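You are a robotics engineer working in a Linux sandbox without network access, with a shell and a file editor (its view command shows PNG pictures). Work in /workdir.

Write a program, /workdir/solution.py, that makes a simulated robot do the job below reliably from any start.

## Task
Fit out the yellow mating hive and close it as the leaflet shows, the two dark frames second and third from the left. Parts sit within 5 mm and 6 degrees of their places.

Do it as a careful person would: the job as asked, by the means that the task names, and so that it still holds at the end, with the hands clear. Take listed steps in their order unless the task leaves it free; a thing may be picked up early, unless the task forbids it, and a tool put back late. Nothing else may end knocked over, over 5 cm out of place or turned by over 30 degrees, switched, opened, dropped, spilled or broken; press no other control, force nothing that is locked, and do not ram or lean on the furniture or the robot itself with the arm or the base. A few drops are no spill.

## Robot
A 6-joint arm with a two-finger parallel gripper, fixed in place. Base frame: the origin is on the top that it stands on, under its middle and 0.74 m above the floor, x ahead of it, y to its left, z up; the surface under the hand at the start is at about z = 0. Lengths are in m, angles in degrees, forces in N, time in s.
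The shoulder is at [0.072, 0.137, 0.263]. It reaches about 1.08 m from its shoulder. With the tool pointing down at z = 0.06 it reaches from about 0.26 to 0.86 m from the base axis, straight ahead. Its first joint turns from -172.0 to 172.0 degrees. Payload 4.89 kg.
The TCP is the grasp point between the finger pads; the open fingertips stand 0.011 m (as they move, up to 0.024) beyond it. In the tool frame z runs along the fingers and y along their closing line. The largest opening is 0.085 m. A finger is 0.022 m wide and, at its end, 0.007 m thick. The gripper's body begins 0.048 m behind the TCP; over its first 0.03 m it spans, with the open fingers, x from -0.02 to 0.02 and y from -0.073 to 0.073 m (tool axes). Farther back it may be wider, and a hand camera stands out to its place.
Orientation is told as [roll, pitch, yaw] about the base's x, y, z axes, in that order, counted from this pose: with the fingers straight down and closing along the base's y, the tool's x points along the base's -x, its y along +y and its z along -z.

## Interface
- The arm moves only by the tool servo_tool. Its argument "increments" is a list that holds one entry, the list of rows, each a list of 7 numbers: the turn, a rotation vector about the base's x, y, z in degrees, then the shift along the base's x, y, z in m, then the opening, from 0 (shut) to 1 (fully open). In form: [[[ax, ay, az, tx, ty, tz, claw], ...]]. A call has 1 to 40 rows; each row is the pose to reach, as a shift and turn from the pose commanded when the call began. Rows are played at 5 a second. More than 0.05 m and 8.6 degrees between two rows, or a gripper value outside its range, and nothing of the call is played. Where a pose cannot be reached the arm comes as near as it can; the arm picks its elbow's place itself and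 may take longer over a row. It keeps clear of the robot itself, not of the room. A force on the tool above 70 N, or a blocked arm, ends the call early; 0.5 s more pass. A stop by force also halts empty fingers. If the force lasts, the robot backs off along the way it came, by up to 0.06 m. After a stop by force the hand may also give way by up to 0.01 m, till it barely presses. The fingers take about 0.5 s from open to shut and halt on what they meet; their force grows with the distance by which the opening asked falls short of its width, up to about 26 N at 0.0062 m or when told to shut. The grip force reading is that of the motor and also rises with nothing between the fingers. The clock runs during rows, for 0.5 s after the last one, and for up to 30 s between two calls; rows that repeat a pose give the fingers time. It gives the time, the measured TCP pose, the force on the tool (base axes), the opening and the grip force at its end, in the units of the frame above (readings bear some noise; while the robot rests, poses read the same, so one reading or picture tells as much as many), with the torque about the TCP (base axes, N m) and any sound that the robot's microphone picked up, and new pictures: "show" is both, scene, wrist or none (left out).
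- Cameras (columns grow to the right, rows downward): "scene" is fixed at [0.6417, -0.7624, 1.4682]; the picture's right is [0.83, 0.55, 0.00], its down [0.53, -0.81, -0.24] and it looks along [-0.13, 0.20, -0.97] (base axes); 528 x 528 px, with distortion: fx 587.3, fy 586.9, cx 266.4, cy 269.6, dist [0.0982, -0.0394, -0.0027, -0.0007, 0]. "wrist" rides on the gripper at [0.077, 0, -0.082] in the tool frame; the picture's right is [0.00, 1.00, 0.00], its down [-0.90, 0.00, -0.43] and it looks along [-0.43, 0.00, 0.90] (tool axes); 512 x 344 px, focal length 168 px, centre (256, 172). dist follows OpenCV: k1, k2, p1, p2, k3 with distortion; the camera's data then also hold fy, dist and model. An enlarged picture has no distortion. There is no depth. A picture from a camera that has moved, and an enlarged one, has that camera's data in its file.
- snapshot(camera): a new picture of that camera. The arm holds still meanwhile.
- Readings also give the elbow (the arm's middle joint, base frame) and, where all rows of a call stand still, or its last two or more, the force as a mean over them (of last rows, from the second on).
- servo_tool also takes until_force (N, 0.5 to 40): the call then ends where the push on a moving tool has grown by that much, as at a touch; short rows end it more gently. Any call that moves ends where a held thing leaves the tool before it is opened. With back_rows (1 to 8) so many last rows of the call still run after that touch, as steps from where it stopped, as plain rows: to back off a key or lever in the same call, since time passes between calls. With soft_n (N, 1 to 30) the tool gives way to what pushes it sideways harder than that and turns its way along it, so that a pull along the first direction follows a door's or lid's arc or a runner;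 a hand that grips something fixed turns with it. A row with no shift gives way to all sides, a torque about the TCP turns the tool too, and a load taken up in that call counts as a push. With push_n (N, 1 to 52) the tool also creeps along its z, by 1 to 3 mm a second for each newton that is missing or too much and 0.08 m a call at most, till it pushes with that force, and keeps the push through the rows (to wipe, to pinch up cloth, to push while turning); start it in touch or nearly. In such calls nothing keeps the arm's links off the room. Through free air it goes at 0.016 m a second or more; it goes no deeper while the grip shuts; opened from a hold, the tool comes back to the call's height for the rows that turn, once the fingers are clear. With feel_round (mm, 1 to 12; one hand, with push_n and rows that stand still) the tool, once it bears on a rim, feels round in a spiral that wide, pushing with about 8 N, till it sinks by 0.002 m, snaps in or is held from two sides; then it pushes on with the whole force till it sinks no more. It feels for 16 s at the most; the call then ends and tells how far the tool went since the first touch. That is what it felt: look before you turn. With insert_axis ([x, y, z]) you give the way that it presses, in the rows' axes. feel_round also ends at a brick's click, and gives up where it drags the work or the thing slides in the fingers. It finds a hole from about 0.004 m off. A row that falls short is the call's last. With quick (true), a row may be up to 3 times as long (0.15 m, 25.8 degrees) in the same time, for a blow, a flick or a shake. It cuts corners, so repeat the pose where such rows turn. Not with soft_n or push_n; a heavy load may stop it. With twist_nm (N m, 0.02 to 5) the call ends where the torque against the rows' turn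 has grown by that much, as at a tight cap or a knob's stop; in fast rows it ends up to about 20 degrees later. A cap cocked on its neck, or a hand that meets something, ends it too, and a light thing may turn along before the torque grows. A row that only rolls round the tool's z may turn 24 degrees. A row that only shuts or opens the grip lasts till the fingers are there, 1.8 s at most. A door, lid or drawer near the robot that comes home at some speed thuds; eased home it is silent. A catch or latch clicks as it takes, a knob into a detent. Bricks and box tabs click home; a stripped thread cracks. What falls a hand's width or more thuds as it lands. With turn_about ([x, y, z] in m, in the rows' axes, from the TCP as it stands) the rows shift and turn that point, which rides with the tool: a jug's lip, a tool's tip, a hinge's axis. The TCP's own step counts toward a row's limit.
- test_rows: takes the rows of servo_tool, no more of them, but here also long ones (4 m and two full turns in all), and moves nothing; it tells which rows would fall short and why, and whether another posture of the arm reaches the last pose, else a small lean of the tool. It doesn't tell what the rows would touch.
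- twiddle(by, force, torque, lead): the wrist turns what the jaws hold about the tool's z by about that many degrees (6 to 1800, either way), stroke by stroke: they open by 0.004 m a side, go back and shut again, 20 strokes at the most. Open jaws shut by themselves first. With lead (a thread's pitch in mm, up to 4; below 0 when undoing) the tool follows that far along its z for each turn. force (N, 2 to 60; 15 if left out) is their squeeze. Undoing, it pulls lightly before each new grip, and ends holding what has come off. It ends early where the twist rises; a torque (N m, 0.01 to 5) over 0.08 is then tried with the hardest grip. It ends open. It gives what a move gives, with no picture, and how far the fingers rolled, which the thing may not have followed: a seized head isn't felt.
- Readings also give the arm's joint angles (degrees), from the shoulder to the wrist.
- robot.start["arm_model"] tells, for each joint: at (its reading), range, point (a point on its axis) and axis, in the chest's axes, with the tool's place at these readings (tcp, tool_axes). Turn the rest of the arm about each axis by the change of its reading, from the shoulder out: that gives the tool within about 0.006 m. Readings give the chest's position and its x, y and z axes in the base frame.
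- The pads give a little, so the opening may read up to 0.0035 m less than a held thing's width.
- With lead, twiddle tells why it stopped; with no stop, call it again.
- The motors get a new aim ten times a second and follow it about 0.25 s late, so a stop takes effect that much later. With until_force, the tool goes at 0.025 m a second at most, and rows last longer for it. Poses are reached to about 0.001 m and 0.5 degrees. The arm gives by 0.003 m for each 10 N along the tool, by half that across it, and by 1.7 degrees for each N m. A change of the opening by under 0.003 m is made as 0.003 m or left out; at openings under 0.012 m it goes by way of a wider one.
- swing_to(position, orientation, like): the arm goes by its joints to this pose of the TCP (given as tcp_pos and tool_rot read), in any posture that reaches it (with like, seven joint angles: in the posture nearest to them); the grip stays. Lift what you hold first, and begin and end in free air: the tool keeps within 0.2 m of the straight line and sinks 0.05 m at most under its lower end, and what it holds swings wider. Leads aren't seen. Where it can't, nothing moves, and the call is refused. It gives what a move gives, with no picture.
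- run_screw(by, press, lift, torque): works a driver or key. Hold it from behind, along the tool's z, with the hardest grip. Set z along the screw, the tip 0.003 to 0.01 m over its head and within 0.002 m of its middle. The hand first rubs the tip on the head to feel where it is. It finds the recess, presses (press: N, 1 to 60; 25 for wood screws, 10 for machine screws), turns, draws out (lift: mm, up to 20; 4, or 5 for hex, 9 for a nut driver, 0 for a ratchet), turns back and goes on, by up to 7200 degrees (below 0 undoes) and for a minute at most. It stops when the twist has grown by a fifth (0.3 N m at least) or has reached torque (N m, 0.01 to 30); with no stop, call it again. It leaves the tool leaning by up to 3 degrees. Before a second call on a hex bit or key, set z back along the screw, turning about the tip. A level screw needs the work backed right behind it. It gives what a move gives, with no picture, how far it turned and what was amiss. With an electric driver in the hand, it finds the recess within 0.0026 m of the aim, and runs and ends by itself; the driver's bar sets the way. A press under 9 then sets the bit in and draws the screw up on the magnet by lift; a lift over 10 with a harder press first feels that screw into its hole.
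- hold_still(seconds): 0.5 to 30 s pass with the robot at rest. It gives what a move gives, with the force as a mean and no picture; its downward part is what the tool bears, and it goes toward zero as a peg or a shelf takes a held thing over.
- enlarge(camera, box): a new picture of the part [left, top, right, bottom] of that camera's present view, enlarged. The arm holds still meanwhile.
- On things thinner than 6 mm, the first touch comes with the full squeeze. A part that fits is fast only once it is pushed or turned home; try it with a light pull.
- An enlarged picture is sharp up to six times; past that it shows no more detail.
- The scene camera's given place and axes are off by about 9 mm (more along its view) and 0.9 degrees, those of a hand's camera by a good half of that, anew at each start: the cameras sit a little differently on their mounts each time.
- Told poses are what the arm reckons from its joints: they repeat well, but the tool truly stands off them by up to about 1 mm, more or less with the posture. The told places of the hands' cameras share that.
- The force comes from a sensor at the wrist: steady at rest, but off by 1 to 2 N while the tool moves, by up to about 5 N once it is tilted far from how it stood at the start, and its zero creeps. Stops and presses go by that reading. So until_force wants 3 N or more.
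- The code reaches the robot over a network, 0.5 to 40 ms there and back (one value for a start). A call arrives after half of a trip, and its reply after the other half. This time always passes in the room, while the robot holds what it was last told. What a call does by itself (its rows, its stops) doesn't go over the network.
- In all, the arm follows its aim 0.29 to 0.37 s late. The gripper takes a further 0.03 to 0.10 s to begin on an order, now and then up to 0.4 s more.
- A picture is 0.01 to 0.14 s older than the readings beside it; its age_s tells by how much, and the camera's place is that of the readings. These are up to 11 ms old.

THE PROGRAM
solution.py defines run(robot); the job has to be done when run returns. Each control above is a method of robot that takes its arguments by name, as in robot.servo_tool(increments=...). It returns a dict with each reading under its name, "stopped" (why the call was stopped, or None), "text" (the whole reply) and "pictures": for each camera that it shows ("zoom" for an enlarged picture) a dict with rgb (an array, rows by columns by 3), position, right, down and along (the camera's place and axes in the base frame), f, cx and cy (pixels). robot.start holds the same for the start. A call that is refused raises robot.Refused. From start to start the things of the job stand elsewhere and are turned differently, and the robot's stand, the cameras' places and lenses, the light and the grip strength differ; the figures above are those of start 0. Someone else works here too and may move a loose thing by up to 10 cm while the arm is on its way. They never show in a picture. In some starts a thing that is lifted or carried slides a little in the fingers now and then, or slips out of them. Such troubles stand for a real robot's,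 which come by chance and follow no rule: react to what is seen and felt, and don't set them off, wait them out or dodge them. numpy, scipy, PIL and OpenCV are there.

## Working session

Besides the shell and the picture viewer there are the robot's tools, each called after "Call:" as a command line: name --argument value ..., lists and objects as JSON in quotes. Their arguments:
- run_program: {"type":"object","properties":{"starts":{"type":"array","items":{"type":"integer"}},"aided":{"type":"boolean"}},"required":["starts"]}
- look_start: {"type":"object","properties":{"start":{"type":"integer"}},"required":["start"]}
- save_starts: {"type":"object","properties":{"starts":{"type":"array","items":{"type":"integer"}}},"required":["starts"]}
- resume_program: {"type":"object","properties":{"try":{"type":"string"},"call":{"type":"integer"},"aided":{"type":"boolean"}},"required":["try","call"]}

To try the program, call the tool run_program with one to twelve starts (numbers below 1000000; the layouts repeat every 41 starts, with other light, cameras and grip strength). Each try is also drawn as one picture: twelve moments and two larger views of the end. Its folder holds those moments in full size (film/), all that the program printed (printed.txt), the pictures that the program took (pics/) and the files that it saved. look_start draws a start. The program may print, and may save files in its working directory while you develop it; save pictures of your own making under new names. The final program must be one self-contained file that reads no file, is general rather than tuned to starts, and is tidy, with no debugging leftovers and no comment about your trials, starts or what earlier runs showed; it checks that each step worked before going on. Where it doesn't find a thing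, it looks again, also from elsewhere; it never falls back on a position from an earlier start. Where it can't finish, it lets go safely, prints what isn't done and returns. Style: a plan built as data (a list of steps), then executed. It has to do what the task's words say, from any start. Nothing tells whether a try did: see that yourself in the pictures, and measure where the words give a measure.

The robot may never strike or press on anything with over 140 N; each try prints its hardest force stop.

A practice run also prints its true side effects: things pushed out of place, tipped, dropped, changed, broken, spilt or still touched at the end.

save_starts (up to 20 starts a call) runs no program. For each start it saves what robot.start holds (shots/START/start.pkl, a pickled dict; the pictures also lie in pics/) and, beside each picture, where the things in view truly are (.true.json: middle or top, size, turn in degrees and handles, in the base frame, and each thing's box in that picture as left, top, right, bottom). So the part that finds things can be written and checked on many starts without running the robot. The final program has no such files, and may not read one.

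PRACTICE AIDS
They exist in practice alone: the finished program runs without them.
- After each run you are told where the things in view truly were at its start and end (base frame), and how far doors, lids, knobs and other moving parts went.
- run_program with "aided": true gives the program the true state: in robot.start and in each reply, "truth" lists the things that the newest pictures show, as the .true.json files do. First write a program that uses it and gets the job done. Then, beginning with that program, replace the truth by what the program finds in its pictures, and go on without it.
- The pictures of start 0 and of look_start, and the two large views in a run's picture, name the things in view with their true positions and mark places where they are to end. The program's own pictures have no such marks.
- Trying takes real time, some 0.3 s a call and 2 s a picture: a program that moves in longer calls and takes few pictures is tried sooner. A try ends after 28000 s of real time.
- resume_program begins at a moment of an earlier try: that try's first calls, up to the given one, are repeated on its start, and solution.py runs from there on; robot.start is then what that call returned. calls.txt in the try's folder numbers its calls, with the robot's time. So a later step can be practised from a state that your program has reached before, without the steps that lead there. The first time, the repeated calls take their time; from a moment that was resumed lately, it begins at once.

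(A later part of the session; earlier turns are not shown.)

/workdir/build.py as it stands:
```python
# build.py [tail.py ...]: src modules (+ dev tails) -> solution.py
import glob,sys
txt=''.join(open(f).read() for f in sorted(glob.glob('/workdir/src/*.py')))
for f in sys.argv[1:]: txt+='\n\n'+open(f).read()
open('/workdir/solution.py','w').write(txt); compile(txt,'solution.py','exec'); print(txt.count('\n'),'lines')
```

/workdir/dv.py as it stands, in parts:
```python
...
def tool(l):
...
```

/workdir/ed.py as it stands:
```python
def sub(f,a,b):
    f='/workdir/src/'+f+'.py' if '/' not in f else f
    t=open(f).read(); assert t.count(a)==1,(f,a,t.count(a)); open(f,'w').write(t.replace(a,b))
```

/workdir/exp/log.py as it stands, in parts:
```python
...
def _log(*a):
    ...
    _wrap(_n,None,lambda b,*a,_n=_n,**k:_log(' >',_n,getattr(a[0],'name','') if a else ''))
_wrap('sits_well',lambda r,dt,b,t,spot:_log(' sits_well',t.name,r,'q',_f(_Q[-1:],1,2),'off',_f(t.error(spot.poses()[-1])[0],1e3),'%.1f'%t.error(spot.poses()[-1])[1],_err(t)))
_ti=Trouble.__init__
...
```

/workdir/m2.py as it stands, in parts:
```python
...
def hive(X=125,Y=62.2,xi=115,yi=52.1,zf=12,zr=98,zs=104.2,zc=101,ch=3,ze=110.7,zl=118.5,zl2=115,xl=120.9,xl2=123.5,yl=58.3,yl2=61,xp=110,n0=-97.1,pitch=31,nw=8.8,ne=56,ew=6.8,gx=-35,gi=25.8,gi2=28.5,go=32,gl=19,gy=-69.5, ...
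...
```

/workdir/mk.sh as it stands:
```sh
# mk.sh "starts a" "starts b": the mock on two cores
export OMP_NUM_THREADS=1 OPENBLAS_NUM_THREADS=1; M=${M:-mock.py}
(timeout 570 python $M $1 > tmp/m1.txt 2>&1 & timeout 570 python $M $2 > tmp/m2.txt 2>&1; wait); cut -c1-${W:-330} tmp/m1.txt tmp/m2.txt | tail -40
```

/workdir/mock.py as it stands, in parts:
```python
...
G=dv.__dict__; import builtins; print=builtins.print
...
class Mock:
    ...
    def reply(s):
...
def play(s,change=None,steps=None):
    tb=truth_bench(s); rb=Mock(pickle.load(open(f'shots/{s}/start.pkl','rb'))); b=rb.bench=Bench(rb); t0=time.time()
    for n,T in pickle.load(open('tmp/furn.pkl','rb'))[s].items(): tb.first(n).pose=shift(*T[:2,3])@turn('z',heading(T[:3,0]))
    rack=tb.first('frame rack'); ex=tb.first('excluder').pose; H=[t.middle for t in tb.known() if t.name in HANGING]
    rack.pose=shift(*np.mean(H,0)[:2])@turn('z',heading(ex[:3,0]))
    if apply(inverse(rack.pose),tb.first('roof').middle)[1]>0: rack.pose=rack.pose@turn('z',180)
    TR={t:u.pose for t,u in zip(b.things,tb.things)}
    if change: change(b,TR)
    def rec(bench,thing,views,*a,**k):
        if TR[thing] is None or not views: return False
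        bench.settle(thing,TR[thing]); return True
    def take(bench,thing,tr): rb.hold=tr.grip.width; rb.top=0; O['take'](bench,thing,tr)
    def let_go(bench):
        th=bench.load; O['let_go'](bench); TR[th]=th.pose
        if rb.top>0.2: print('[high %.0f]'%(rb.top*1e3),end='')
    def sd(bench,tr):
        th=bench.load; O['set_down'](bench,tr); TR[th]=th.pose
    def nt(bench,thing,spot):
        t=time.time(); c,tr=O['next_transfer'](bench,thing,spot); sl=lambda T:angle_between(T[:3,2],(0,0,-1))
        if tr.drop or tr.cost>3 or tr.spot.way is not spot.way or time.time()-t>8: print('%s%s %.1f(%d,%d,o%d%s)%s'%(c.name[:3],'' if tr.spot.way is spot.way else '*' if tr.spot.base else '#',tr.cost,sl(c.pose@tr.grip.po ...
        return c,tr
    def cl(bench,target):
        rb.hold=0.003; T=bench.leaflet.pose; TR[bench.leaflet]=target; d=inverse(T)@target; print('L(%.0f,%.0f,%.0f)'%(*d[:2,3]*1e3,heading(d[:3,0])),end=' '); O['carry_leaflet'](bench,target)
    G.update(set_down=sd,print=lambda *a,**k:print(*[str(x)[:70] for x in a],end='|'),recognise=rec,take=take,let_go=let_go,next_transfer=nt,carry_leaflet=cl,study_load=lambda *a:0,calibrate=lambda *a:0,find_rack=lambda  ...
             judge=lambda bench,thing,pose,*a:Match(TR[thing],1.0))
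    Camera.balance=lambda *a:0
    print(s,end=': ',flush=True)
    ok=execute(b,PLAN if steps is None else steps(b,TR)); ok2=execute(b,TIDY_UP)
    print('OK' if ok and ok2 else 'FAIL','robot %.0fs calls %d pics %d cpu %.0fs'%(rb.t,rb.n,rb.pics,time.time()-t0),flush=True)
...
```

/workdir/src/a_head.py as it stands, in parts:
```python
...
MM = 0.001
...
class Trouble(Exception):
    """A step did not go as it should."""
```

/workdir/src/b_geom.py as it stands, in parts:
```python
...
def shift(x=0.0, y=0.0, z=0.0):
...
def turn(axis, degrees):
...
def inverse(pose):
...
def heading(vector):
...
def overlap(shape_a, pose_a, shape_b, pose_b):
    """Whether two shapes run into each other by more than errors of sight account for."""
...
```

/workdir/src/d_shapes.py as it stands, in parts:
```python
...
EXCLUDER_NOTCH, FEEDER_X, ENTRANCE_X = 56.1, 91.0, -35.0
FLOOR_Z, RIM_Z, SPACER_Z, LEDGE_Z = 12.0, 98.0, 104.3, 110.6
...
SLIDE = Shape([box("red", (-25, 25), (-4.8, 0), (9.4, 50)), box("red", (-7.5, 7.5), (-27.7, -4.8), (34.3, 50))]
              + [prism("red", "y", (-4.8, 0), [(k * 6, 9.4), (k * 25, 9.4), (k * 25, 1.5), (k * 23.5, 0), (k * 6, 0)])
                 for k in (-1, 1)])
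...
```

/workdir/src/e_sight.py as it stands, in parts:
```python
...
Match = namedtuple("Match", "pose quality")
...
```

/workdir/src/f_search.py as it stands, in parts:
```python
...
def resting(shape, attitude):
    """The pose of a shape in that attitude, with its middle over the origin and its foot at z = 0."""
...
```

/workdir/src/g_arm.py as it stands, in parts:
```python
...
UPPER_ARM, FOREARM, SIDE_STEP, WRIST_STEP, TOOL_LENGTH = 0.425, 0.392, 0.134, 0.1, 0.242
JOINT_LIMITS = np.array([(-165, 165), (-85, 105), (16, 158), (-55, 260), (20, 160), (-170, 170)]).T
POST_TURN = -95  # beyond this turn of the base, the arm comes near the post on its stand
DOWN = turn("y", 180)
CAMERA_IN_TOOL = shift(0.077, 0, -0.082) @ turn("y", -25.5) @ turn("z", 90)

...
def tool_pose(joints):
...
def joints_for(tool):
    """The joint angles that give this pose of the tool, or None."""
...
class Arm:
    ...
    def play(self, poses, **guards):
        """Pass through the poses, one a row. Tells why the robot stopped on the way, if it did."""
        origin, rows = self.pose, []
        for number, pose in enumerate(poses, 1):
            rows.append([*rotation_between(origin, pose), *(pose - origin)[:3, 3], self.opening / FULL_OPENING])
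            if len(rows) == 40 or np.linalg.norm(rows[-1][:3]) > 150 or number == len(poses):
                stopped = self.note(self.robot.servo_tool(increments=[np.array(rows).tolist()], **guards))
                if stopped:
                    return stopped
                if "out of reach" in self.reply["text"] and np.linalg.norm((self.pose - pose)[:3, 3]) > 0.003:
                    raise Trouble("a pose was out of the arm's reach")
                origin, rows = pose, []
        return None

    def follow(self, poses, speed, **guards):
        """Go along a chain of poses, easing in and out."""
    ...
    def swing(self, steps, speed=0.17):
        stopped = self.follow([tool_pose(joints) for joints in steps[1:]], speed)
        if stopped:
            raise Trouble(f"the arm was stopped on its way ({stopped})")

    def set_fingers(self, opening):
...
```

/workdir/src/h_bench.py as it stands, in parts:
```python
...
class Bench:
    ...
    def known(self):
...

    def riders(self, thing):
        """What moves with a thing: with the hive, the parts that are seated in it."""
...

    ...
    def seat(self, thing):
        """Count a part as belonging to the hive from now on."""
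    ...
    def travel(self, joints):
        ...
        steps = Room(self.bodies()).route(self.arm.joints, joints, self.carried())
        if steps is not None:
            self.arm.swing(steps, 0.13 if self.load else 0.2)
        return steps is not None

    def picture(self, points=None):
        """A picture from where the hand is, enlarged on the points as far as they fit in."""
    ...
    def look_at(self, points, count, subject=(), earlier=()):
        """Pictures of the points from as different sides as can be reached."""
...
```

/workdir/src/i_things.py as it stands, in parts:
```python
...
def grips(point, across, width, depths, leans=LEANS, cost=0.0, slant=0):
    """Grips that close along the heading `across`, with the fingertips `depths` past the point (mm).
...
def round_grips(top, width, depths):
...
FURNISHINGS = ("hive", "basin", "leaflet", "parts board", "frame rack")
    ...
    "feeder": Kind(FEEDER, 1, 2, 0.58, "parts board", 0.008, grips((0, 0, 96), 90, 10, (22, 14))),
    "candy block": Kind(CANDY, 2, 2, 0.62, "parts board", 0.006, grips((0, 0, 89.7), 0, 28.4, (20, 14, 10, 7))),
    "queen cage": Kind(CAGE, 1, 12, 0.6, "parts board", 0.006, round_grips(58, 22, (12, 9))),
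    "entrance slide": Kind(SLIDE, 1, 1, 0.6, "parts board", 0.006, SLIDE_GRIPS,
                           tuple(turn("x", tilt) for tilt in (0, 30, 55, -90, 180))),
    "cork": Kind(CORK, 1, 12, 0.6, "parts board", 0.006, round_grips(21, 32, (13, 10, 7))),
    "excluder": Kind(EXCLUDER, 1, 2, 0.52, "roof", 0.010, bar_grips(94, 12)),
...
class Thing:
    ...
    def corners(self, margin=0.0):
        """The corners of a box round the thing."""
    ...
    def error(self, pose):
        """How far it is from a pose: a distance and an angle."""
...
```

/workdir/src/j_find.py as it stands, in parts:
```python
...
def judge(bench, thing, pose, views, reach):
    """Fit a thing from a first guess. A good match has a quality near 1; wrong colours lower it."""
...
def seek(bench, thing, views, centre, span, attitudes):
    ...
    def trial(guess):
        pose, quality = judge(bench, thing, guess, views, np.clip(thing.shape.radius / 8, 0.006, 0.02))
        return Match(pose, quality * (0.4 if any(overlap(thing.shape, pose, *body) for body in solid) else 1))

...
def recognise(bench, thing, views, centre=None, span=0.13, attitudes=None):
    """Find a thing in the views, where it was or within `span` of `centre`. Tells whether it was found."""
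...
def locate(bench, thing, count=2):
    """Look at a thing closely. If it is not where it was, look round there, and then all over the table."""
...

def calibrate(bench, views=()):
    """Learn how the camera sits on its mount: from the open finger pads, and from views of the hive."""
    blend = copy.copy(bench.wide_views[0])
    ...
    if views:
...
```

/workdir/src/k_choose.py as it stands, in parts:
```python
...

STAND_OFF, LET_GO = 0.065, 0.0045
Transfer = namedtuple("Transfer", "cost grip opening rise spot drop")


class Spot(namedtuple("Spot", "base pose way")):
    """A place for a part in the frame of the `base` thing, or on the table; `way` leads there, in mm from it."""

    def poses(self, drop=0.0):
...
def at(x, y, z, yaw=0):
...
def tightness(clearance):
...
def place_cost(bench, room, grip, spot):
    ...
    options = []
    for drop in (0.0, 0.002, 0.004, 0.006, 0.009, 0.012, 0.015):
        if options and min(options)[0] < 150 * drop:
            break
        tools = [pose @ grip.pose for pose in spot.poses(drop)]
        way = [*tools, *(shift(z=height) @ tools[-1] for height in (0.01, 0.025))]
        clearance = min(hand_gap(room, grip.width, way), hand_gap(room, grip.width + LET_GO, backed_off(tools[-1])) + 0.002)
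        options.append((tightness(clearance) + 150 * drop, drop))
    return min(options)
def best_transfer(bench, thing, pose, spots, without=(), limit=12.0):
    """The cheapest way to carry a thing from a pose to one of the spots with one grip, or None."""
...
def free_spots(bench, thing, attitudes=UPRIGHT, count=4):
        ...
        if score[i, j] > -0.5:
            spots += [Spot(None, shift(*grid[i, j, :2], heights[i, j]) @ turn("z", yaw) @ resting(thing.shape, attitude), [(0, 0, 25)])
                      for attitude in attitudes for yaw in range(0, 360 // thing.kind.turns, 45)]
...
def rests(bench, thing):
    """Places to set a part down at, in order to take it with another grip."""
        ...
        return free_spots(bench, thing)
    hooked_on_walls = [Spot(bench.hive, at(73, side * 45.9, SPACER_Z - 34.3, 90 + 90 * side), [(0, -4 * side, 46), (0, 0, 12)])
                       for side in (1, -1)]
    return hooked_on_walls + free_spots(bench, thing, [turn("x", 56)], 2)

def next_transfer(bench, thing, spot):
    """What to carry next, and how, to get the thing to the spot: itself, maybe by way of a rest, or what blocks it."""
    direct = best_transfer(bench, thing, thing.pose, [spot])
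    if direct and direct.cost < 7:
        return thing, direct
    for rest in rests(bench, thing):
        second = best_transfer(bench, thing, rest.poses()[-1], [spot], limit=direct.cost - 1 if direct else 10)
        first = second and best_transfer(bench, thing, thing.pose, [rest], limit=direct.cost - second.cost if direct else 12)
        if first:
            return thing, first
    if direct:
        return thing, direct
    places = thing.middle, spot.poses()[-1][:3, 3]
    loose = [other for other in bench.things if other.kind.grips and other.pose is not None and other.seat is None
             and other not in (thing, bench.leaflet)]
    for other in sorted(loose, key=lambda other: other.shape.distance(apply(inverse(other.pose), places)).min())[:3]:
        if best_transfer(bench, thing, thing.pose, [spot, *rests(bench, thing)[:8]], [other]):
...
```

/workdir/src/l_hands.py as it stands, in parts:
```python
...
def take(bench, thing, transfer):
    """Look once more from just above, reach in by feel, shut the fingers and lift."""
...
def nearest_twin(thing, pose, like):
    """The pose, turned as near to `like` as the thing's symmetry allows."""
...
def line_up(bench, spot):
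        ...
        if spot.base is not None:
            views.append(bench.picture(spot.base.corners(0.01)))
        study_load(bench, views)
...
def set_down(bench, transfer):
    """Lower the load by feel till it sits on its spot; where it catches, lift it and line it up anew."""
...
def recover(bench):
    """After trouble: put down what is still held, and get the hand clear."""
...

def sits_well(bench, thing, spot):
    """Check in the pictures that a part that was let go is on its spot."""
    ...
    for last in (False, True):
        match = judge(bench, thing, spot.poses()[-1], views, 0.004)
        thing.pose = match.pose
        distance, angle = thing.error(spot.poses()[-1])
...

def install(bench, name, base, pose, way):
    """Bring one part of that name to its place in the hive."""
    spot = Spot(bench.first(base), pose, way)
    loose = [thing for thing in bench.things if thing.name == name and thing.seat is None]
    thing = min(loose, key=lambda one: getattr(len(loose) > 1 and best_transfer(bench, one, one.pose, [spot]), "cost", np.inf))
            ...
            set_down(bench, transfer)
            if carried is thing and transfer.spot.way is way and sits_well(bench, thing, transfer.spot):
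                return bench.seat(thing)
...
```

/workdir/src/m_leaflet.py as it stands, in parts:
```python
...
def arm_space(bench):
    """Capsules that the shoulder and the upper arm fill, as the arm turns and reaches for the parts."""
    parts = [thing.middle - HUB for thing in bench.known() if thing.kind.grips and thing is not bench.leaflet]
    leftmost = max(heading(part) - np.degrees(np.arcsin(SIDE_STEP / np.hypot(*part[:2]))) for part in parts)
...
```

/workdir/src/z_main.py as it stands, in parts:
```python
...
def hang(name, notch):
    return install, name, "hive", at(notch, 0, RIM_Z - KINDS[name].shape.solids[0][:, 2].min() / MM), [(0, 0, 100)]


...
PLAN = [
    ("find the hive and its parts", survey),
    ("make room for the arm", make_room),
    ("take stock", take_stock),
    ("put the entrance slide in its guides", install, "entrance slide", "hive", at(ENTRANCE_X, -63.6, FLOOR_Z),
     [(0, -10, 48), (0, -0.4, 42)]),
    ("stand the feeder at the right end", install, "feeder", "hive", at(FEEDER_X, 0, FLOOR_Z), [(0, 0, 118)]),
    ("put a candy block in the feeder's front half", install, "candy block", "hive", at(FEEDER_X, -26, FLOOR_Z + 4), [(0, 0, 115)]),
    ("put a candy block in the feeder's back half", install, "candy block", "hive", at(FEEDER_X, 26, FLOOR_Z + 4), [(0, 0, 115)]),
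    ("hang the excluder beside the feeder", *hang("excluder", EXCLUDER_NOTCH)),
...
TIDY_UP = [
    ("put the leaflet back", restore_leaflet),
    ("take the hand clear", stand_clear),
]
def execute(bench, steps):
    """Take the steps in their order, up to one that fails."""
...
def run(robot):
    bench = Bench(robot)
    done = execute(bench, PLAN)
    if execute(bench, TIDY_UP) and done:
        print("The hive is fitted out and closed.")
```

View /workdir/tmp/a.png

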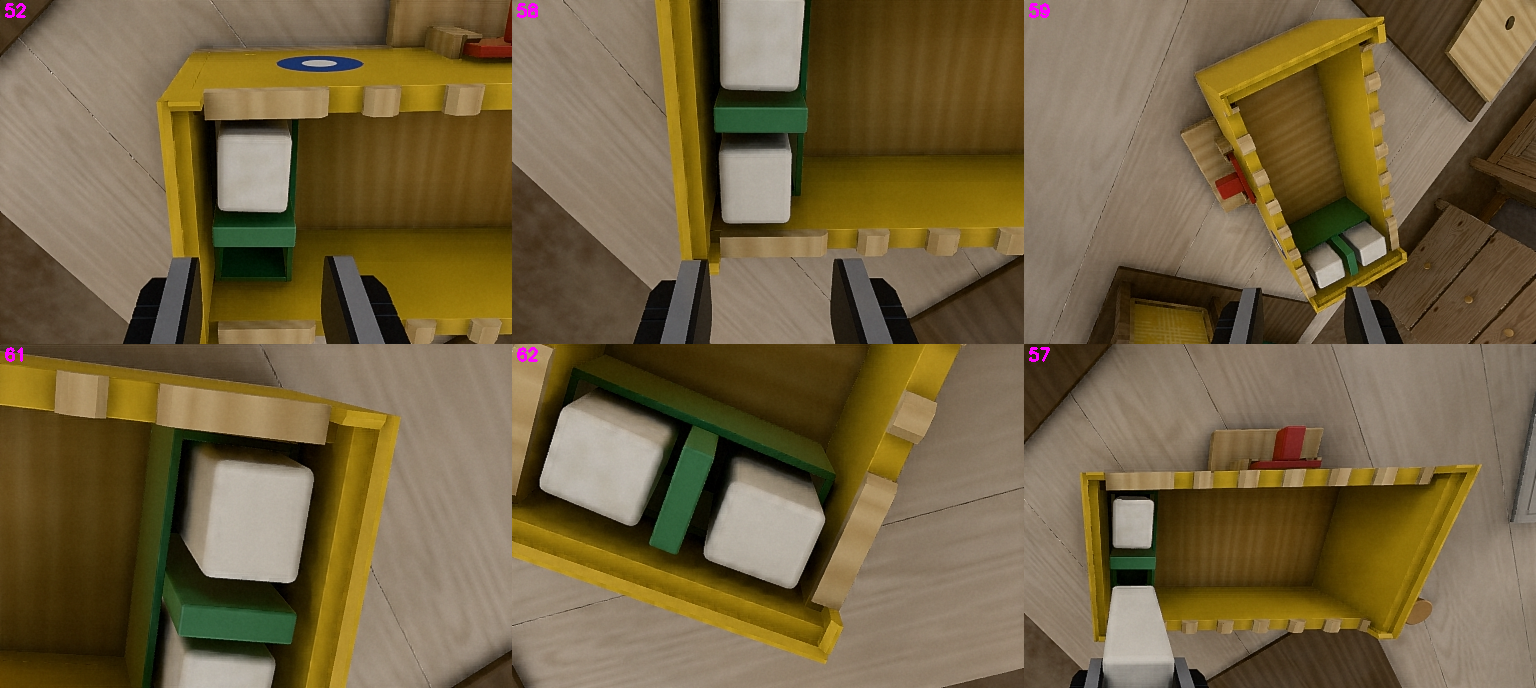

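```bash
cd /workdir && cat > tmp/e1.py <<'E'
from ed import sub
sub('g_arm','(-165, 165), (-85, 105)','(-165, 165), (-28, 105)')
sub('g_arm','''                    raise Trouble("a pose was out of the arm's reach")
''','''                    return FELL_SHORT
''')
sub('g_arm','DOWN = turn("y", 180)\n','FELL_SHORT = "out of reach"\nDOWN = turn("y", 180)\n')
sub('g_arm','if "out of reach" in self.reply["text"]','if FELL_SHORT in self.reply["text"]')
sub('g_arm','''        stopped = self.follow([tool_pose(joints) for joints in steps[1:]], speed)
        if stopped:
            raise Trouble(f"the arm was stopped on its way ({stopped})")
''','''        """Pass through these joint angles. Tells whether the arm reached them all."""
        stopped = self.follow([tool_pose(joints) for joints in steps[1:]], speed)
        if stopped not in (None, FELL_SHORT):
            raise Trouble(f"the arm was stopped on its way ({stopped})")
        return not stopped
''')
sub('h_bench','''        if steps is not None:
            self.arm.swing(steps, 0.13 if self.load else 0.2)
        return steps is not None
''','''        return steps is not None and self.arm.swing(steps, 0.13 if self.load else 0.2)
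''')
sub('j_find','return Match(pose, quality * (0.4 if any(overlap(thing.shape, pose, *body) for body in solid) else 1))',
 'return Match(pose, min(quality, 1) * 0.4 if any(overlap(thing.shape, pose, *body) for body in solid) else quality)')
sub('k_choose','''class Spot(namedtuple("Spot", "base pose way")):
    """A place for a part in the frame of the `base` thing, or on the table; `way` leads there, in mm from it."""
''','''class Spot(namedtuple("Spot", "base pose way fall", defaults=(2,))):
    """A place for a part in the frame of the `base` thing, or on the table.

    `way` leads there, in mm from it. Where the hand has no room, the part may be let go `fall` mm above it.
    """
''')
sub('k_choose','''    for drop in (0.0, 0.002, 0.004, 0.006, 0.009, 0.012, 0.015):
        if options and min(options)[0] < 150 * drop:
            break
''','''    for drop in MM * np.arange(0, spot.fall + 1, 2):
        if options and min(options)[0] < DROP_COST * drop:
            break
''')
sub('k_choose','tightness(clearance) + 150 * drop','tightness(clearance) + DROP_COST * drop')
sub('k_choose','STAND_OFF, LET_GO = 0.065, 0.0045\n','STAND_OFF, LET_GO, DROP_COST = 0.065, 0.0045, 300\n')
sub('k_choose','''    hooked_on_walls = [Spot(bench.hive, at(73, side * 45.9, SPACER_Z - 34.3, 90 + 90 * side), [(0, -4 * side, 46), (0, 0, 12)])
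                       for side in (1, -1)]
''','''    hooked_on_walls = [Spot(bench.hive, at(75, y, SPACER_Z - 34.3, yaw), [(0, away, 46), (0, 0, 12)], 0)
                       for y, yaw, away in ((68.4, 0, 4), (-68.4, 180, -4), (46.1, 180, -4), (-46.1, 0, 4))]
''')
sub('k_choose','''    direct = best_transfer(bench, thing, thing.pose, [spot])
    if direct and direct.cost < 7:
        return thing, direct
    for rest in rests(bench, thing):
        second = best_transfer(bench, thing, rest.poses()[-1], [spot], limit=direct.cost - 1 if direct else 10)
        first = second and best_transfer(bench, thing, thing.pose, [rest], limit=direct.cost - second.cost if direct else 12)
        if first:
            return thing, first
    if direct:
        return thing, direct
''','''    best = best_transfer(bench, thing, thing.pose, [spot])
    cost = best.cost if best else 20
    for rest in rests(bench, thing) if cost > 7 else ():
        second = best_transfer(bench, thing, rest.poses()[-1], [spot], limit=min(10, cost - 2))
        first = second and best_transfer(bench, thing, thing.pose, [rest], limit=min(12, cost - second.cost - 1))
        if first:
            best, cost = first, first.cost + second.cost
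            if cost < 9:
                break
    if best:
        return thing, best
''')
sub('i_things','grips((0, 0, 89.7), 0, 28.4, (20, 14, 10, 7))','grips((0, 0, 89.7), 0, 28.4, (10, 7), cost=-1.0)')
sub('l_hands','views.append(bench.picture(spot.base.corners(0.01)))','views.append(bench.picture(bench.hive.corners(0.01)))')
sub('l_hands','''def install(bench, name, base, pose, way):
    """Bring one part of that name to its place in the hive."""
    spot = Spot(bench.first(base), pose, way)
''','''def install(bench, name, base, pose, way, fall=2):
    """Bring one part of that name to its place in the hive."""
    spot = Spot(bench.first(base), pose, way, fall)
''')
sub('l_hands','sits_well(bench, thing, transfer.spot):','sits_well(bench, thing, spot):')
sub('l_hands','''        match = judge(bench, thing, spot.poses()[-1], views, 0.004)
''','''        match = judge(bench, thing, spot.poses()[-1], views, 0.004)
''')
sub('z_main','''     [(0, -10, 48), (0, -0.4, 42)]),''','''     [(0, -10, 48), (0, -0.4, 42)], 14),''')
sub('z_main','"candy block", "hive", at(FEEDER_X, -26, FLOOR_Z + 4), [(0, 0, 115)]),','"candy block", "feeder", at(-1.2, -26, 4), [(0, 0, 115)], 8),')
sub('z_main','"candy block", "hive", at(FEEDER_X, 26, FLOOR_Z + 4), [(0, 0, 115)]),','"candy block", "feeder", at(-1.2, 26, 4), [(0, 0, 115)], 8),')
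sub('z_main','[(0, 0, 100)]\n','[(0, 0, 100)], 4\n')
sub('z_main','''    done = execute(bench, PLAN)
    if execute(bench, TIDY_UP) and done:
''','''    if all([execute(bench, PLAN)] + [execute(bench, [step]) for step in TIDY_UP]):
''')
E
python tmp/e1.py && W=420 bash mk.sh "0 1 2 3 4 5 6" "8 18 9 17 22 13"
```

```text
0: L(0,0,-12) ent* 5.4(5,59,o12) can 2.5(0,0,o12,d8) can 5.0(11,11,o12,d8) exc 3.2(11,11,o7,d4) dar 6.6(31,31,o7,d4) pal 3.5(11,11,o12,d4) pal 2.4(11,11,o12,d2) pal# 3.8(31,31,o12) pal 2.4(11,11,o12,d2) que 1.1(0,0,o12,d2) [high 209]OK robot 716s calls 227 pics 119 cpu 25s
1: L(40,10,-20) can# -0.5(0,0,o12)38s ent* 2.7(28,30,o7) can 2.5(0,0,o12,d8) can 5.0(11,11,o12,d8) exc 2.6(0,0,o7,d4) dar 2.5(11,11,o7,d2) pal 3.5(11,11,o12,d4) pal 2.4(11,11,o12,d2) pal 2.5(11,11,o12,d2) [high 233]cor 1.0(0,0,o12,d2) que 1.1(0,0,o7,d2) [high 209]L(-34,-23,20) OK robot 769s calls 244 pics 126 cpu 65s
2: L(30,10,-12) ent 6.5(2,0,o4,d14) can 2.4(0,0,o12,d8) can 2.5(0,0,o12,d8) exc 2.2(11,11,o7,d4) pal 3.3(0,0,o12,d2) pal 2.3(11,11,o12,d2) pal 2.5(11,11,o12,d2) cor 1.0(0,0,o12,d2) que 1.1(0,0,o12,d2) [high 209]L(-27,-16,12) OK robot 687s calls 225 pics 111 cpu 26s
3: L(0,0,-16) ent* 2.8(1,45,o7) can 2.4(0,0,o12,d8) can 4.1(0,0,o12,d8) exc 2.3(11,11,o7,d4) dar 2.5(11,11,o7,d2) pal 3.5(11,11,o12,d4) pal 2.4(11,11,o12,d2) pal 2.5(11,11,o12,d2) cor 1.1(0,0,o12,d2) que 1.1(0,0,o7,d2) [high 209]OK robot 710s calls 224 pics 115 cpu 29s
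4: L(0,0,-12) ent* 2.2(1,0,o12) can 2.4(0,0,o12,d8) can 2.4(0,0,o12,d8) exc 2.6(0,0,o7,d4) pal 3.5(11,11,o12,d4) pal 2.5(11,11,o12,d2) que 1.1(0,0,o12,d2) [high 209]OK robot 692s calls 224 pics 113 cpu 26s
5: ent* 2.2(14,14,o12) can 2.4(0,0,o12,d8) can 4.1(0,0,o12,d8) exc 2.7(0,0,o7,d4) dar 3.2(11,11,o7,d2) pal 3.3(0,0,o12,d2) pal 2.4(11,11,o12,d2) pal 3.0(11,11,o12,d2) [high 203]cor 1.1(0,0,o12,d2) que 1.1(0,0,o12,d2) [high 209]OK robot 676s calls 216 pics 113 cpu 26s
6: ent* 6.9(0,29,o2) can 2.4(0,0,o12,d8) can 2.5(0,0,o12,d8) exc 2.7(0,0,o7,d4) dar 3.0(11,11,o7,d2) pal 3.3(0,0,o12,d2) pal 2.4(11,11,o12,d2) pal 2.5(11,11,o12,d2) cor 1.5(0,0,o12,d2) que 1.1(0,0,o12,d2) [high 209]OK robot 664s calls 212 pics 111 cpu 24s
8: L(0,0,-24) ent* 2.2(1,29,o12) can 2.4(0,0,o12,d8) can 4.1(0,0,o12,d8) exc 3.2(11,11,o7,d4) dar 4.5(21,21,o7,d4) pal 3.5(11,11,o12,d4) pal 2.4(11,11,o12,d2) pal 6.3(31,31,o12,d4) cor 2.6(21,21,o12,d2) [high 209]L(0,0,24) OK robot 728s calls 231 pics 119 cpu 23s
18: L(90,80,-8) ent* 6.2(23,29,o7) can 2.4(0,0,o12,d8) can 2.5(0,0,o12,d8) exc 2.2(11,11,o7,d4) dar 2.5(11,11,o7,d2) pal 3.3(0,0,o12,d2) pal 2.3(11,11,o12,d2) pal 2.5(11,11,o12,d2) [high 210]cor 1.1(0,0,o12,d2) que 1.1(0,0,o12,d2) [high 209]L(-78,-92,8) OK robot 709s calls 223 pics 117 cpu 26s
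9: L(0,60,-4) ent* 2.6(23,30,o12) can 2.4(0,0,o12,d8) can 2.4(0,0,o12,d8) exc 2.2(11,11,o7,d4) dar 3.0(11,11,o7,d2) pal 3.3(0,0,o12,d2) pal 2.5(11,11,o12,d2) cor 1.1(0,0,o12,d2) que 1.0(0,0,o12,d2) [high 209]L(4,-60,4) OK robot 719s calls 229 pics 117 cpu 30s
17: L(0,70,8) L(-10,10,-8) ent* 5.0(8,45,o7) can 2.5(0,0,o12,d8) can 4.1(0,0,o12,d8) exc 2.2(11,11,o7,d4) dar 2.5(11,11,o7,d2) pal 3.3(0,0,o12,d2) pal 2.3(11,11,o12,d2) pal 2.5(11,11,o12,d2) cor 1.1(0,0,o12,d2) que 1.1(0,0,o12,d2) [high 209]L(11,-79,-0) OK robot 768s calls 247 pics 121 cpu 27s
22: L(45,60,-12) can 2.4(0,0,o12,d8) can 2.5(0,0,o12,d8) exc 2.3(11,11,o7,d4) dar 2.5(11,11,o7,d2) pal 3.6(11,11,o12,d4) pal 2.4(11,11,o12,d2) pal 2.5(11,11,o12,d2) cor 1.1(0,0,o7,d2) que 1.1(0,0,o12,d2) [high 209]L(-32,-68,12) OK robot 684s calls 215 pics 111 cpu 25s
13: ent* 4.9(23,29,o4) can 2.4(0,0,o7,d6) can 2.4(0,0,o12,d8) exc 2.0(11,11,o7,d2) pal 3.3(0,0,o12,d2) pal 2.4(11,11,o12,d2) pal 2.5(11,11,o12,d2) que 1.0(0,0,o12,d2) [high 209]OK robot 666s calls 205 pics 111 cpu 23s
```

```bash
cd /workdir && cat > tmp/e2.py <<'E'
from ed import sub
sub('i_things','grips((0, 0, 89.7), 0, 28.4, (10, 7), cost=-1.0)','grips((0, 0, 89.7), 0, 28.4, (9, 7))')
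sub('i_things','round_grips(58, 22, (12, 9))','round_grips(58, 22, (11, 9))')
sub('i_things','round_grips(21, 32, (13, 10, 7))','round_grips(21, 32, (12, 10, 7))')
sub('k_choose','defaults=(2,)','defaults=(0,)')
sub('k_choose','[(0, away, 46), (0, 0, 12)], 0)','[(0, away, 46), (0, 0, 12)])')
sub('k_choose','resting(thing.shape, attitude), [(0, 0, 25)])','resting(thing.shape, attitude), [(0, 0, 25)], 2)')
sub('z_main','at(-1.2, -26, 4), [(0, 0, 115)], 8),','at(-1.2, -26, 4), [(0, 0, 115)], 6),')
sub('z_main','at(-1.2, 26, 4), [(0, 0, 115)], 8),','at(-1.2, 26, 4), [(0, 0, 115)], 6),')
import re
s=open('src/l_hands.py').read()
i=s.index('def sits_well')
s=s[:i]+'''def sits_well(bench, thing, spot, tolerance):
    """Check in the pictures that a part that was let go is on its spot, within so many mm and degrees."""
    views = [bench.picture(thing.corners(0.03))]
    for last in (False, True):
        match = judge(bench, thing, spot.poses()[-1], views, 0.004)
        thing.pose = match.pose
        distance, angle = thing.error(spot.poses()[-1])
        if match.quality > (0.4 if last else 0.65) and distance < tolerance * MM and angle < tolerance + 1:
            found = inverse(spot.poses()[-1]) @ nearest_twin(thing, match.pose, spot.poses()[-1])
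            thing.pose = spot.poses()[-1] @ shift(*found[:2, 3]) @ turn("z", heading(found[:3, 0]))
            return True
        if not last:
            views += bench.look_at(np.vstack([thing.corners(), bench.hive.corners()]), 2, bench.things, views)
            recognise(bench, bench.hive, views[1:])
    return False


def install(bench, name, base, pose, way, fall=0):
    """Bring one part of that name to its place in the hive."""
    spot = Spot(bench.first(base), pose, way, fall)
    loose = [thing for thing in bench.things if thing.name == name and thing.seat is None]
    thing = min(loose, key=lambda one: getattr(len(loose) > 1 and best_transfer(bench, one, one.pose, [spot]), "cost", np.inf))
    troubles = []
    for _ in range(9):
        try:
            if troubles:
                look_round(bench, thing)
            locate(bench, thing, 2 + (thing.shape is SLIDE))
            if troubles and thing.error(spot.poses()[-1])[0] < 0.006 and sits_well(bench, thing, spot, 3 + len(troubles)):
                return bench.seat(thing)
            carried, transfer = next_transfer(bench, thing, spot)
            if carried is not thing:
                locate(bench, carried)
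            take(bench, carried, transfer)
            set_down(bench, transfer)
            if carried is thing and transfer.spot.way is way and sits_well(bench, thing, spot, 4):
                return bench.seat(thing)
        except Trouble as trouble:
            recover(bench)
            troubles.append(str(trouble))
            if troubles.count(str(trouble)) == 3:
                raise
            print(f"Trying again: {trouble}.")
    raise Trouble(f"the {name} does not stay in its place")
'''
open('src/l_hands.py','w').write(s)
sub('l_hands','sits_well(bench, thing, spot, 3 + len(troubles))','sits_well(bench, thing, spot, min(5, 3 + len(troubles)))')
sub('j_find','''def calibrate(bench, views=()):''','''def look_round(bench, thing):
    """See anew where the hive is, and the loose parts beside a thing."""
    locate(bench, bench.hive)
    beside = [other for other in bench.loose() if other is not thing and np.linalg.norm(other.middle - thing.middle) < 0.16]
    if beside:
        views = bench.look_at(np.vstack([other.corners(0.02) for other in beside]), 3, beside)
        for other in beside:
            if not recognise(bench, other, views):
                locate(bench, other)


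def calibrate(bench, views=()):''')
sub('h_bench','''    def riders(self, thing):''','''    def loose(self):
        """The parts that are still to go into the hive."""
        return [thing for thing in self.known() if thing.seat is None and thing.name not in FURNISHINGS]

    def riders(self, thing):''')
sub('k_choose','''    loose = [other for other in bench.things if other.kind.grips and other.pose is not None and other.seat is None
             and other not in (thing, bench.leaflet)]
''','''    loose = [other for other in bench.loose() if other is not thing]
''')
sub('m_leaflet','for thing in bench.known() if thing.kind.grips and thing is not bench.leaflet]','for thing in bench.loose() + [bench.hive]]')
sub('./exp/log.py',"lambda r,dt,b,t,spot:_log(' sits_well'","lambda r,dt,b,t,spot,tol:_log(' sits_well'")
E
python tmp/e2.py && W=420 bash mk.sh "0 1 7 10" "8 18 11 12 14"
```

```text
0: L(0,0,-12) ent* 5.4(5,59,o12) can 3.8(0,0,o12,d6) can 6.4(11,11,o12,d6) exc 3.2(11,11,o7,d4) dar 6.6(31,31,o7,d4) pal 3.5(11,11,o12,d4) pal 2.4(11,11,o12,d2) pal# 3.8(31,31,o12) pal 2.4(11,11,o12,d2) [high 209]OK robot 717s calls 227 pics 119 cpu 22s
1: L(40,10,-20) can# 0.0(0,0,o12)39s ent* 2.7(28,30,o7) can 3.8(0,0,o12,d6) can 6.3(11,11,o12,d6) exc 2.6(0,0,o7,d4) dar 2.5(11,11,o7,d2) pal 3.5(11,11,o12,d4) pal 2.4(11,11,o12,d2) pal 2.5(11,11,o12,d2) [high 233][high 209]L(-34,-23,20) OK robot 758s calls 242 pics 126 cpu 62s
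7: L(0,0,-8) ent* 7.4(23,29,o2) can 3.7(0,0,o12,d6) can 3.8(0,0,o12,d6) exc 2.6(0,0,o7,d4) pal 3.3(0,0,o12,d2) pal 2.3(11,11,o12,d2) pal 3.1(11,11,o12,d2) [high 209]OK robot 690s calls 224 pics 113 cpu 21s
10: L(0,0,-12) can 3.8(0,0,o12,d6) can 3.8(0,0,o12,d6) exc 2.6(0,0,o7,d4) dar 2.5(11,11,o7,d2) pal 3.6(11,11,o12,d4) pal 2.4(11,11,o12,d2) pal 2.5(11,11,o12,d2) [high 220][high 209]OK robot 645s calls 200 pics 107 cpu 20s
8: L(0,0,-24) ent* 2.2(1,29,o12) can 3.7(0,0,o12,d6) can 5.0(0,0,o12,d6) exc 3.2(11,11,o7,d4) dar 4.5(21,21,o7,d4) pal 3.5(11,11,o12,d4) pal 2.4(11,11,o12,d2) pal 6.3(31,31,o12,d4) [high 209]L(0,0,24) OK robot 728s calls 231 pics 119 cpu 23s
18: L(90,80,-8) ent* 6.2(23,29,o7) can 3.7(0,0,o12,d6) can 3.8(0,0,o12,d6) exc 2.2(11,11,o7,d4) dar 2.5(11,11,o7,d2) pal 3.3(0,0,o12,d2) pal 2.3(11,11,o12,d2) pal 2.5(11,11,o12,d2) [high 210][high 209]L(-78,-92,8) OK robot 710s calls 223 pics 117 cpu 22s
11: L(10,-0,-16) ent* 3.5(2,59,o7) can 3.7(0,0,o12,d6) can 5.0(0,0,o12,d6) exc 2.2(11,11,o7,d4) dar 2.5(11,11,o7,d2) pal 3.6(11,11,o12,d4) pal 2.4(11,11,o12,d2) pal 2.5(11,11,o12,d2) [high 216][high 209]OK robot 670s calls 212 pics 115 cpu 24s
12: L(0,0,-4) ent* 2.5(23,29,o7) can 3.7(0,0,o12,d6) can 3.7(0,0,o12,d6) exc 2.6(0,0,o7,d4) dar 3.1(11,11,o7,d2) pal 3.6(11,11,o12,d4) pal 2.4(11,11,o12,d2) pal 2.5(11,11,o12,d2) [high 210][high 209]OK robot 681s calls 215 pics 113 cpu 26s
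14: L(0,0,-16) ent* 3.0(8,45,o12) can 3.7(0,0,o12,d6) Trying again: no free way was found for the arm.|can 4.4(11,11,o12,d6) Trying again: no free way was found for the arm.|can 4.0(0,0,o12,d6) Stopped: no free way was found for the arm. Not done: put a candy bloc|FAIL robot 391s calls 126 pics 69 cpu 11s
```

```bash
cd /workdir && OMP_NUM_THREADS=1 python t23.py 14 | cut -c1-220
```

```text
14: L(0,0,-16) ent* 3.0(8,45,o12) can 3.7(0,0,o12,d6) Trying again: no free way was found for the arm.|can 4.4(11,11,o12,d6) Trying again: no free way was found for the arm.|can 4.0(0,0,o12,d6) Stopped: no free way was f
```

```bash
cd /workdir && cat > t30.py <<'E'
from mock import *
old=G['go_to']
def go_to(bench,tool):
    try: old(bench,tool)
    except Trouble:
        print('\nGOTO from',sys._getframe(1).f_code.co_name,np.round(bench.arm.joints),'to',tool[:3,3],tool[:3,2],joints_for(tool))
        L=JOINT_LIMITS.copy(); JOINT_LIMITS[0]=-999; JOINT_LIMITS[1]=999; print(joints_for(tool)); raise SystemExit
G['go_to']=go_to
for s in map(int,sys.argv[1:]): play(s)
E
OMP_NUM_THREADS=1 python t30.py 14 | cut -c1-260
```

```text
14: L(0,0,-16) ent* 3.0(8,45,o12) can 3.7(0,0,o12,d6) 
GOTO from line_up [-24.   1. 121. 122.  90.   5.] to [ 0.559 -0.081  0.236] [-0.  0. -1.] None
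[ -24.606    7.417  114.388  121.804   90.    -175.606]
```

```bash
cd /workdir && python - <<'E'
from ed import sub
sub('./mock.py','Match(TR[thing],1.0))','Match(nearest_twin(thing,TR[thing],pose),1.0))')
E
W=330 bash mk.sh "14 15 16 19 20" "21 23 24 25 26"; python build.py exp/log.py
```

```text
14: L(0,0,-16) ent* 3.0(8,45,o12) can 3.7(0,0,o12,d6) can 3.7(0,0,o12,d6) exc 2.2(11,11,o7,d4) dar 2.5(11,11,o7,d2) pal 3.5(11,11,o12,d4) pal 2.4(11,11,o12,d2) pal 2.5(11,11,o12,d2) [high 226][high 209]OK robot 707s calls 223 pics 113 cpu 14s
15: ent* 2.9(34,29,o12) can 3.7(0,0,o12,d6) can 3.7(0,0,o12,d6) exc 2.6(0,0,o7,d4) pal 3.3(0,0,o12,d2) pal 2.4(11,11,o12,d2) pal 3.1(11,11,o12,d2) [high 211][high 209]OK robot 687s calls 211 pics 111 cpu 12s
16: ent* 3.4(5,59,o12) can 3.8(0,0,o12,d6) can 3.8(0,0,o12,d6) exc 2.6(0,0,o7,d4) dar 3.3(11,11,o7,d2) pal 3.3(0,0,o12,d2) pal 2.3(11,11,o12,d2) pal 3.0(11,11,o12,d2) [high 226][high 209]OK robot 691s calls 214 pics 111 cpu 14s
19: L(0,0,-12) ent* 2.8(8,45,o12) can 3.8(0,0,o12,d6) can 3.8(0,0,o12,d6) exc 2.8(11,11,o7,d4) dar 2.5(11,11,o7,d2) pal 3.4(0,0,o12,d2) pal 2.4(11,11,o12,d2) pal 2.6(11,11,o12,d2) [high 209]OK robot 677s calls 209 pics 113 cpu 16s
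20: L(50,-0,-24) can 3.7(0,0,o12,d6) can 3.8(0,0,o12,d6) exc 2.2(11,11,o7,d4) dar 2.5(11,11,o7,d2) pal 3.6(11,11,o12,d4) pal 2.4(11,11,o12,d2) pal 2.5(11,11,o12,d2) [high 221][high 209]L(-46,-20,24) OK robot 681s calls 213 pics 111 cpu 18s
21: L(40,0,-24) can 3.8(0,0,o12,d6) can 3.8(0,0,o12,d6) exc 2.6(0,0,o7,d4) dar 2.9(11,11,o7,d2) pal 3.3(0,0,o12,d2) pal 2.4(11,11,o12,d2) pal 2.5(11,11,o12,d2) [high 212][high 209]L(-37,-16,24) OK robot 676s calls 215 pics 111 cpu 13s
23: L(0,0,-12) ent 4.0(38,9,o7) can 3.7(0,0,o12,d6) can 3.8(0,0,o12,d6) exc 2.6(0,0,o7,d4) dar 3.1(11,11,o7,d2) pal 3.5(11,11,o12,d4) pal 2.4(11,11,o12,d2) pal 2.5(11,11,o12,d2) [high 205][high 209]OK robot 641s calls 200 pics 107 cpu 13s
24: can 3.7(0,0,o12,d6) can 3.8(0,0,o12,d6) exc 2.6(0,0,o7,d4) pal 3.3(0,0,o12,d2) pal 2.5(11,11,o12,d2) [high 214][high 209]OK robot 618s calls 192 pics 105 cpu 10s
25: L(0,0,-24) ent 4.3(41,9,o7) can 3.7(0,0,o12,d6) can 3.7(0,0,o12,d6) exc 2.6(0,0,o7,d4) dar 3.1(11,11,o7,d2) pal 3.3(0,0,o12,d2) pal 2.3(11,11,o12,d2) pal 2.5(11,11,o12,d2) [high 232][high 209]L(0,0,24) OK robot 692s calls 217 pics 111 cpu 13s
26: L(15,-0,-8) can 3.7(0,0,o12,d6) can 3.8(0,0,o12,d6) exc 2.6(0,0,o7,d4) dar 3.1(11,11,o7,d2) pal 3.4(0,0,o12,d2) pal 2.4(11,11,o12,d2) pal 2.5(11,11,o12,d2) [high 204][high 209]OK robot 640s calls 200 pics 107 cpu 12s
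1828 lines
```

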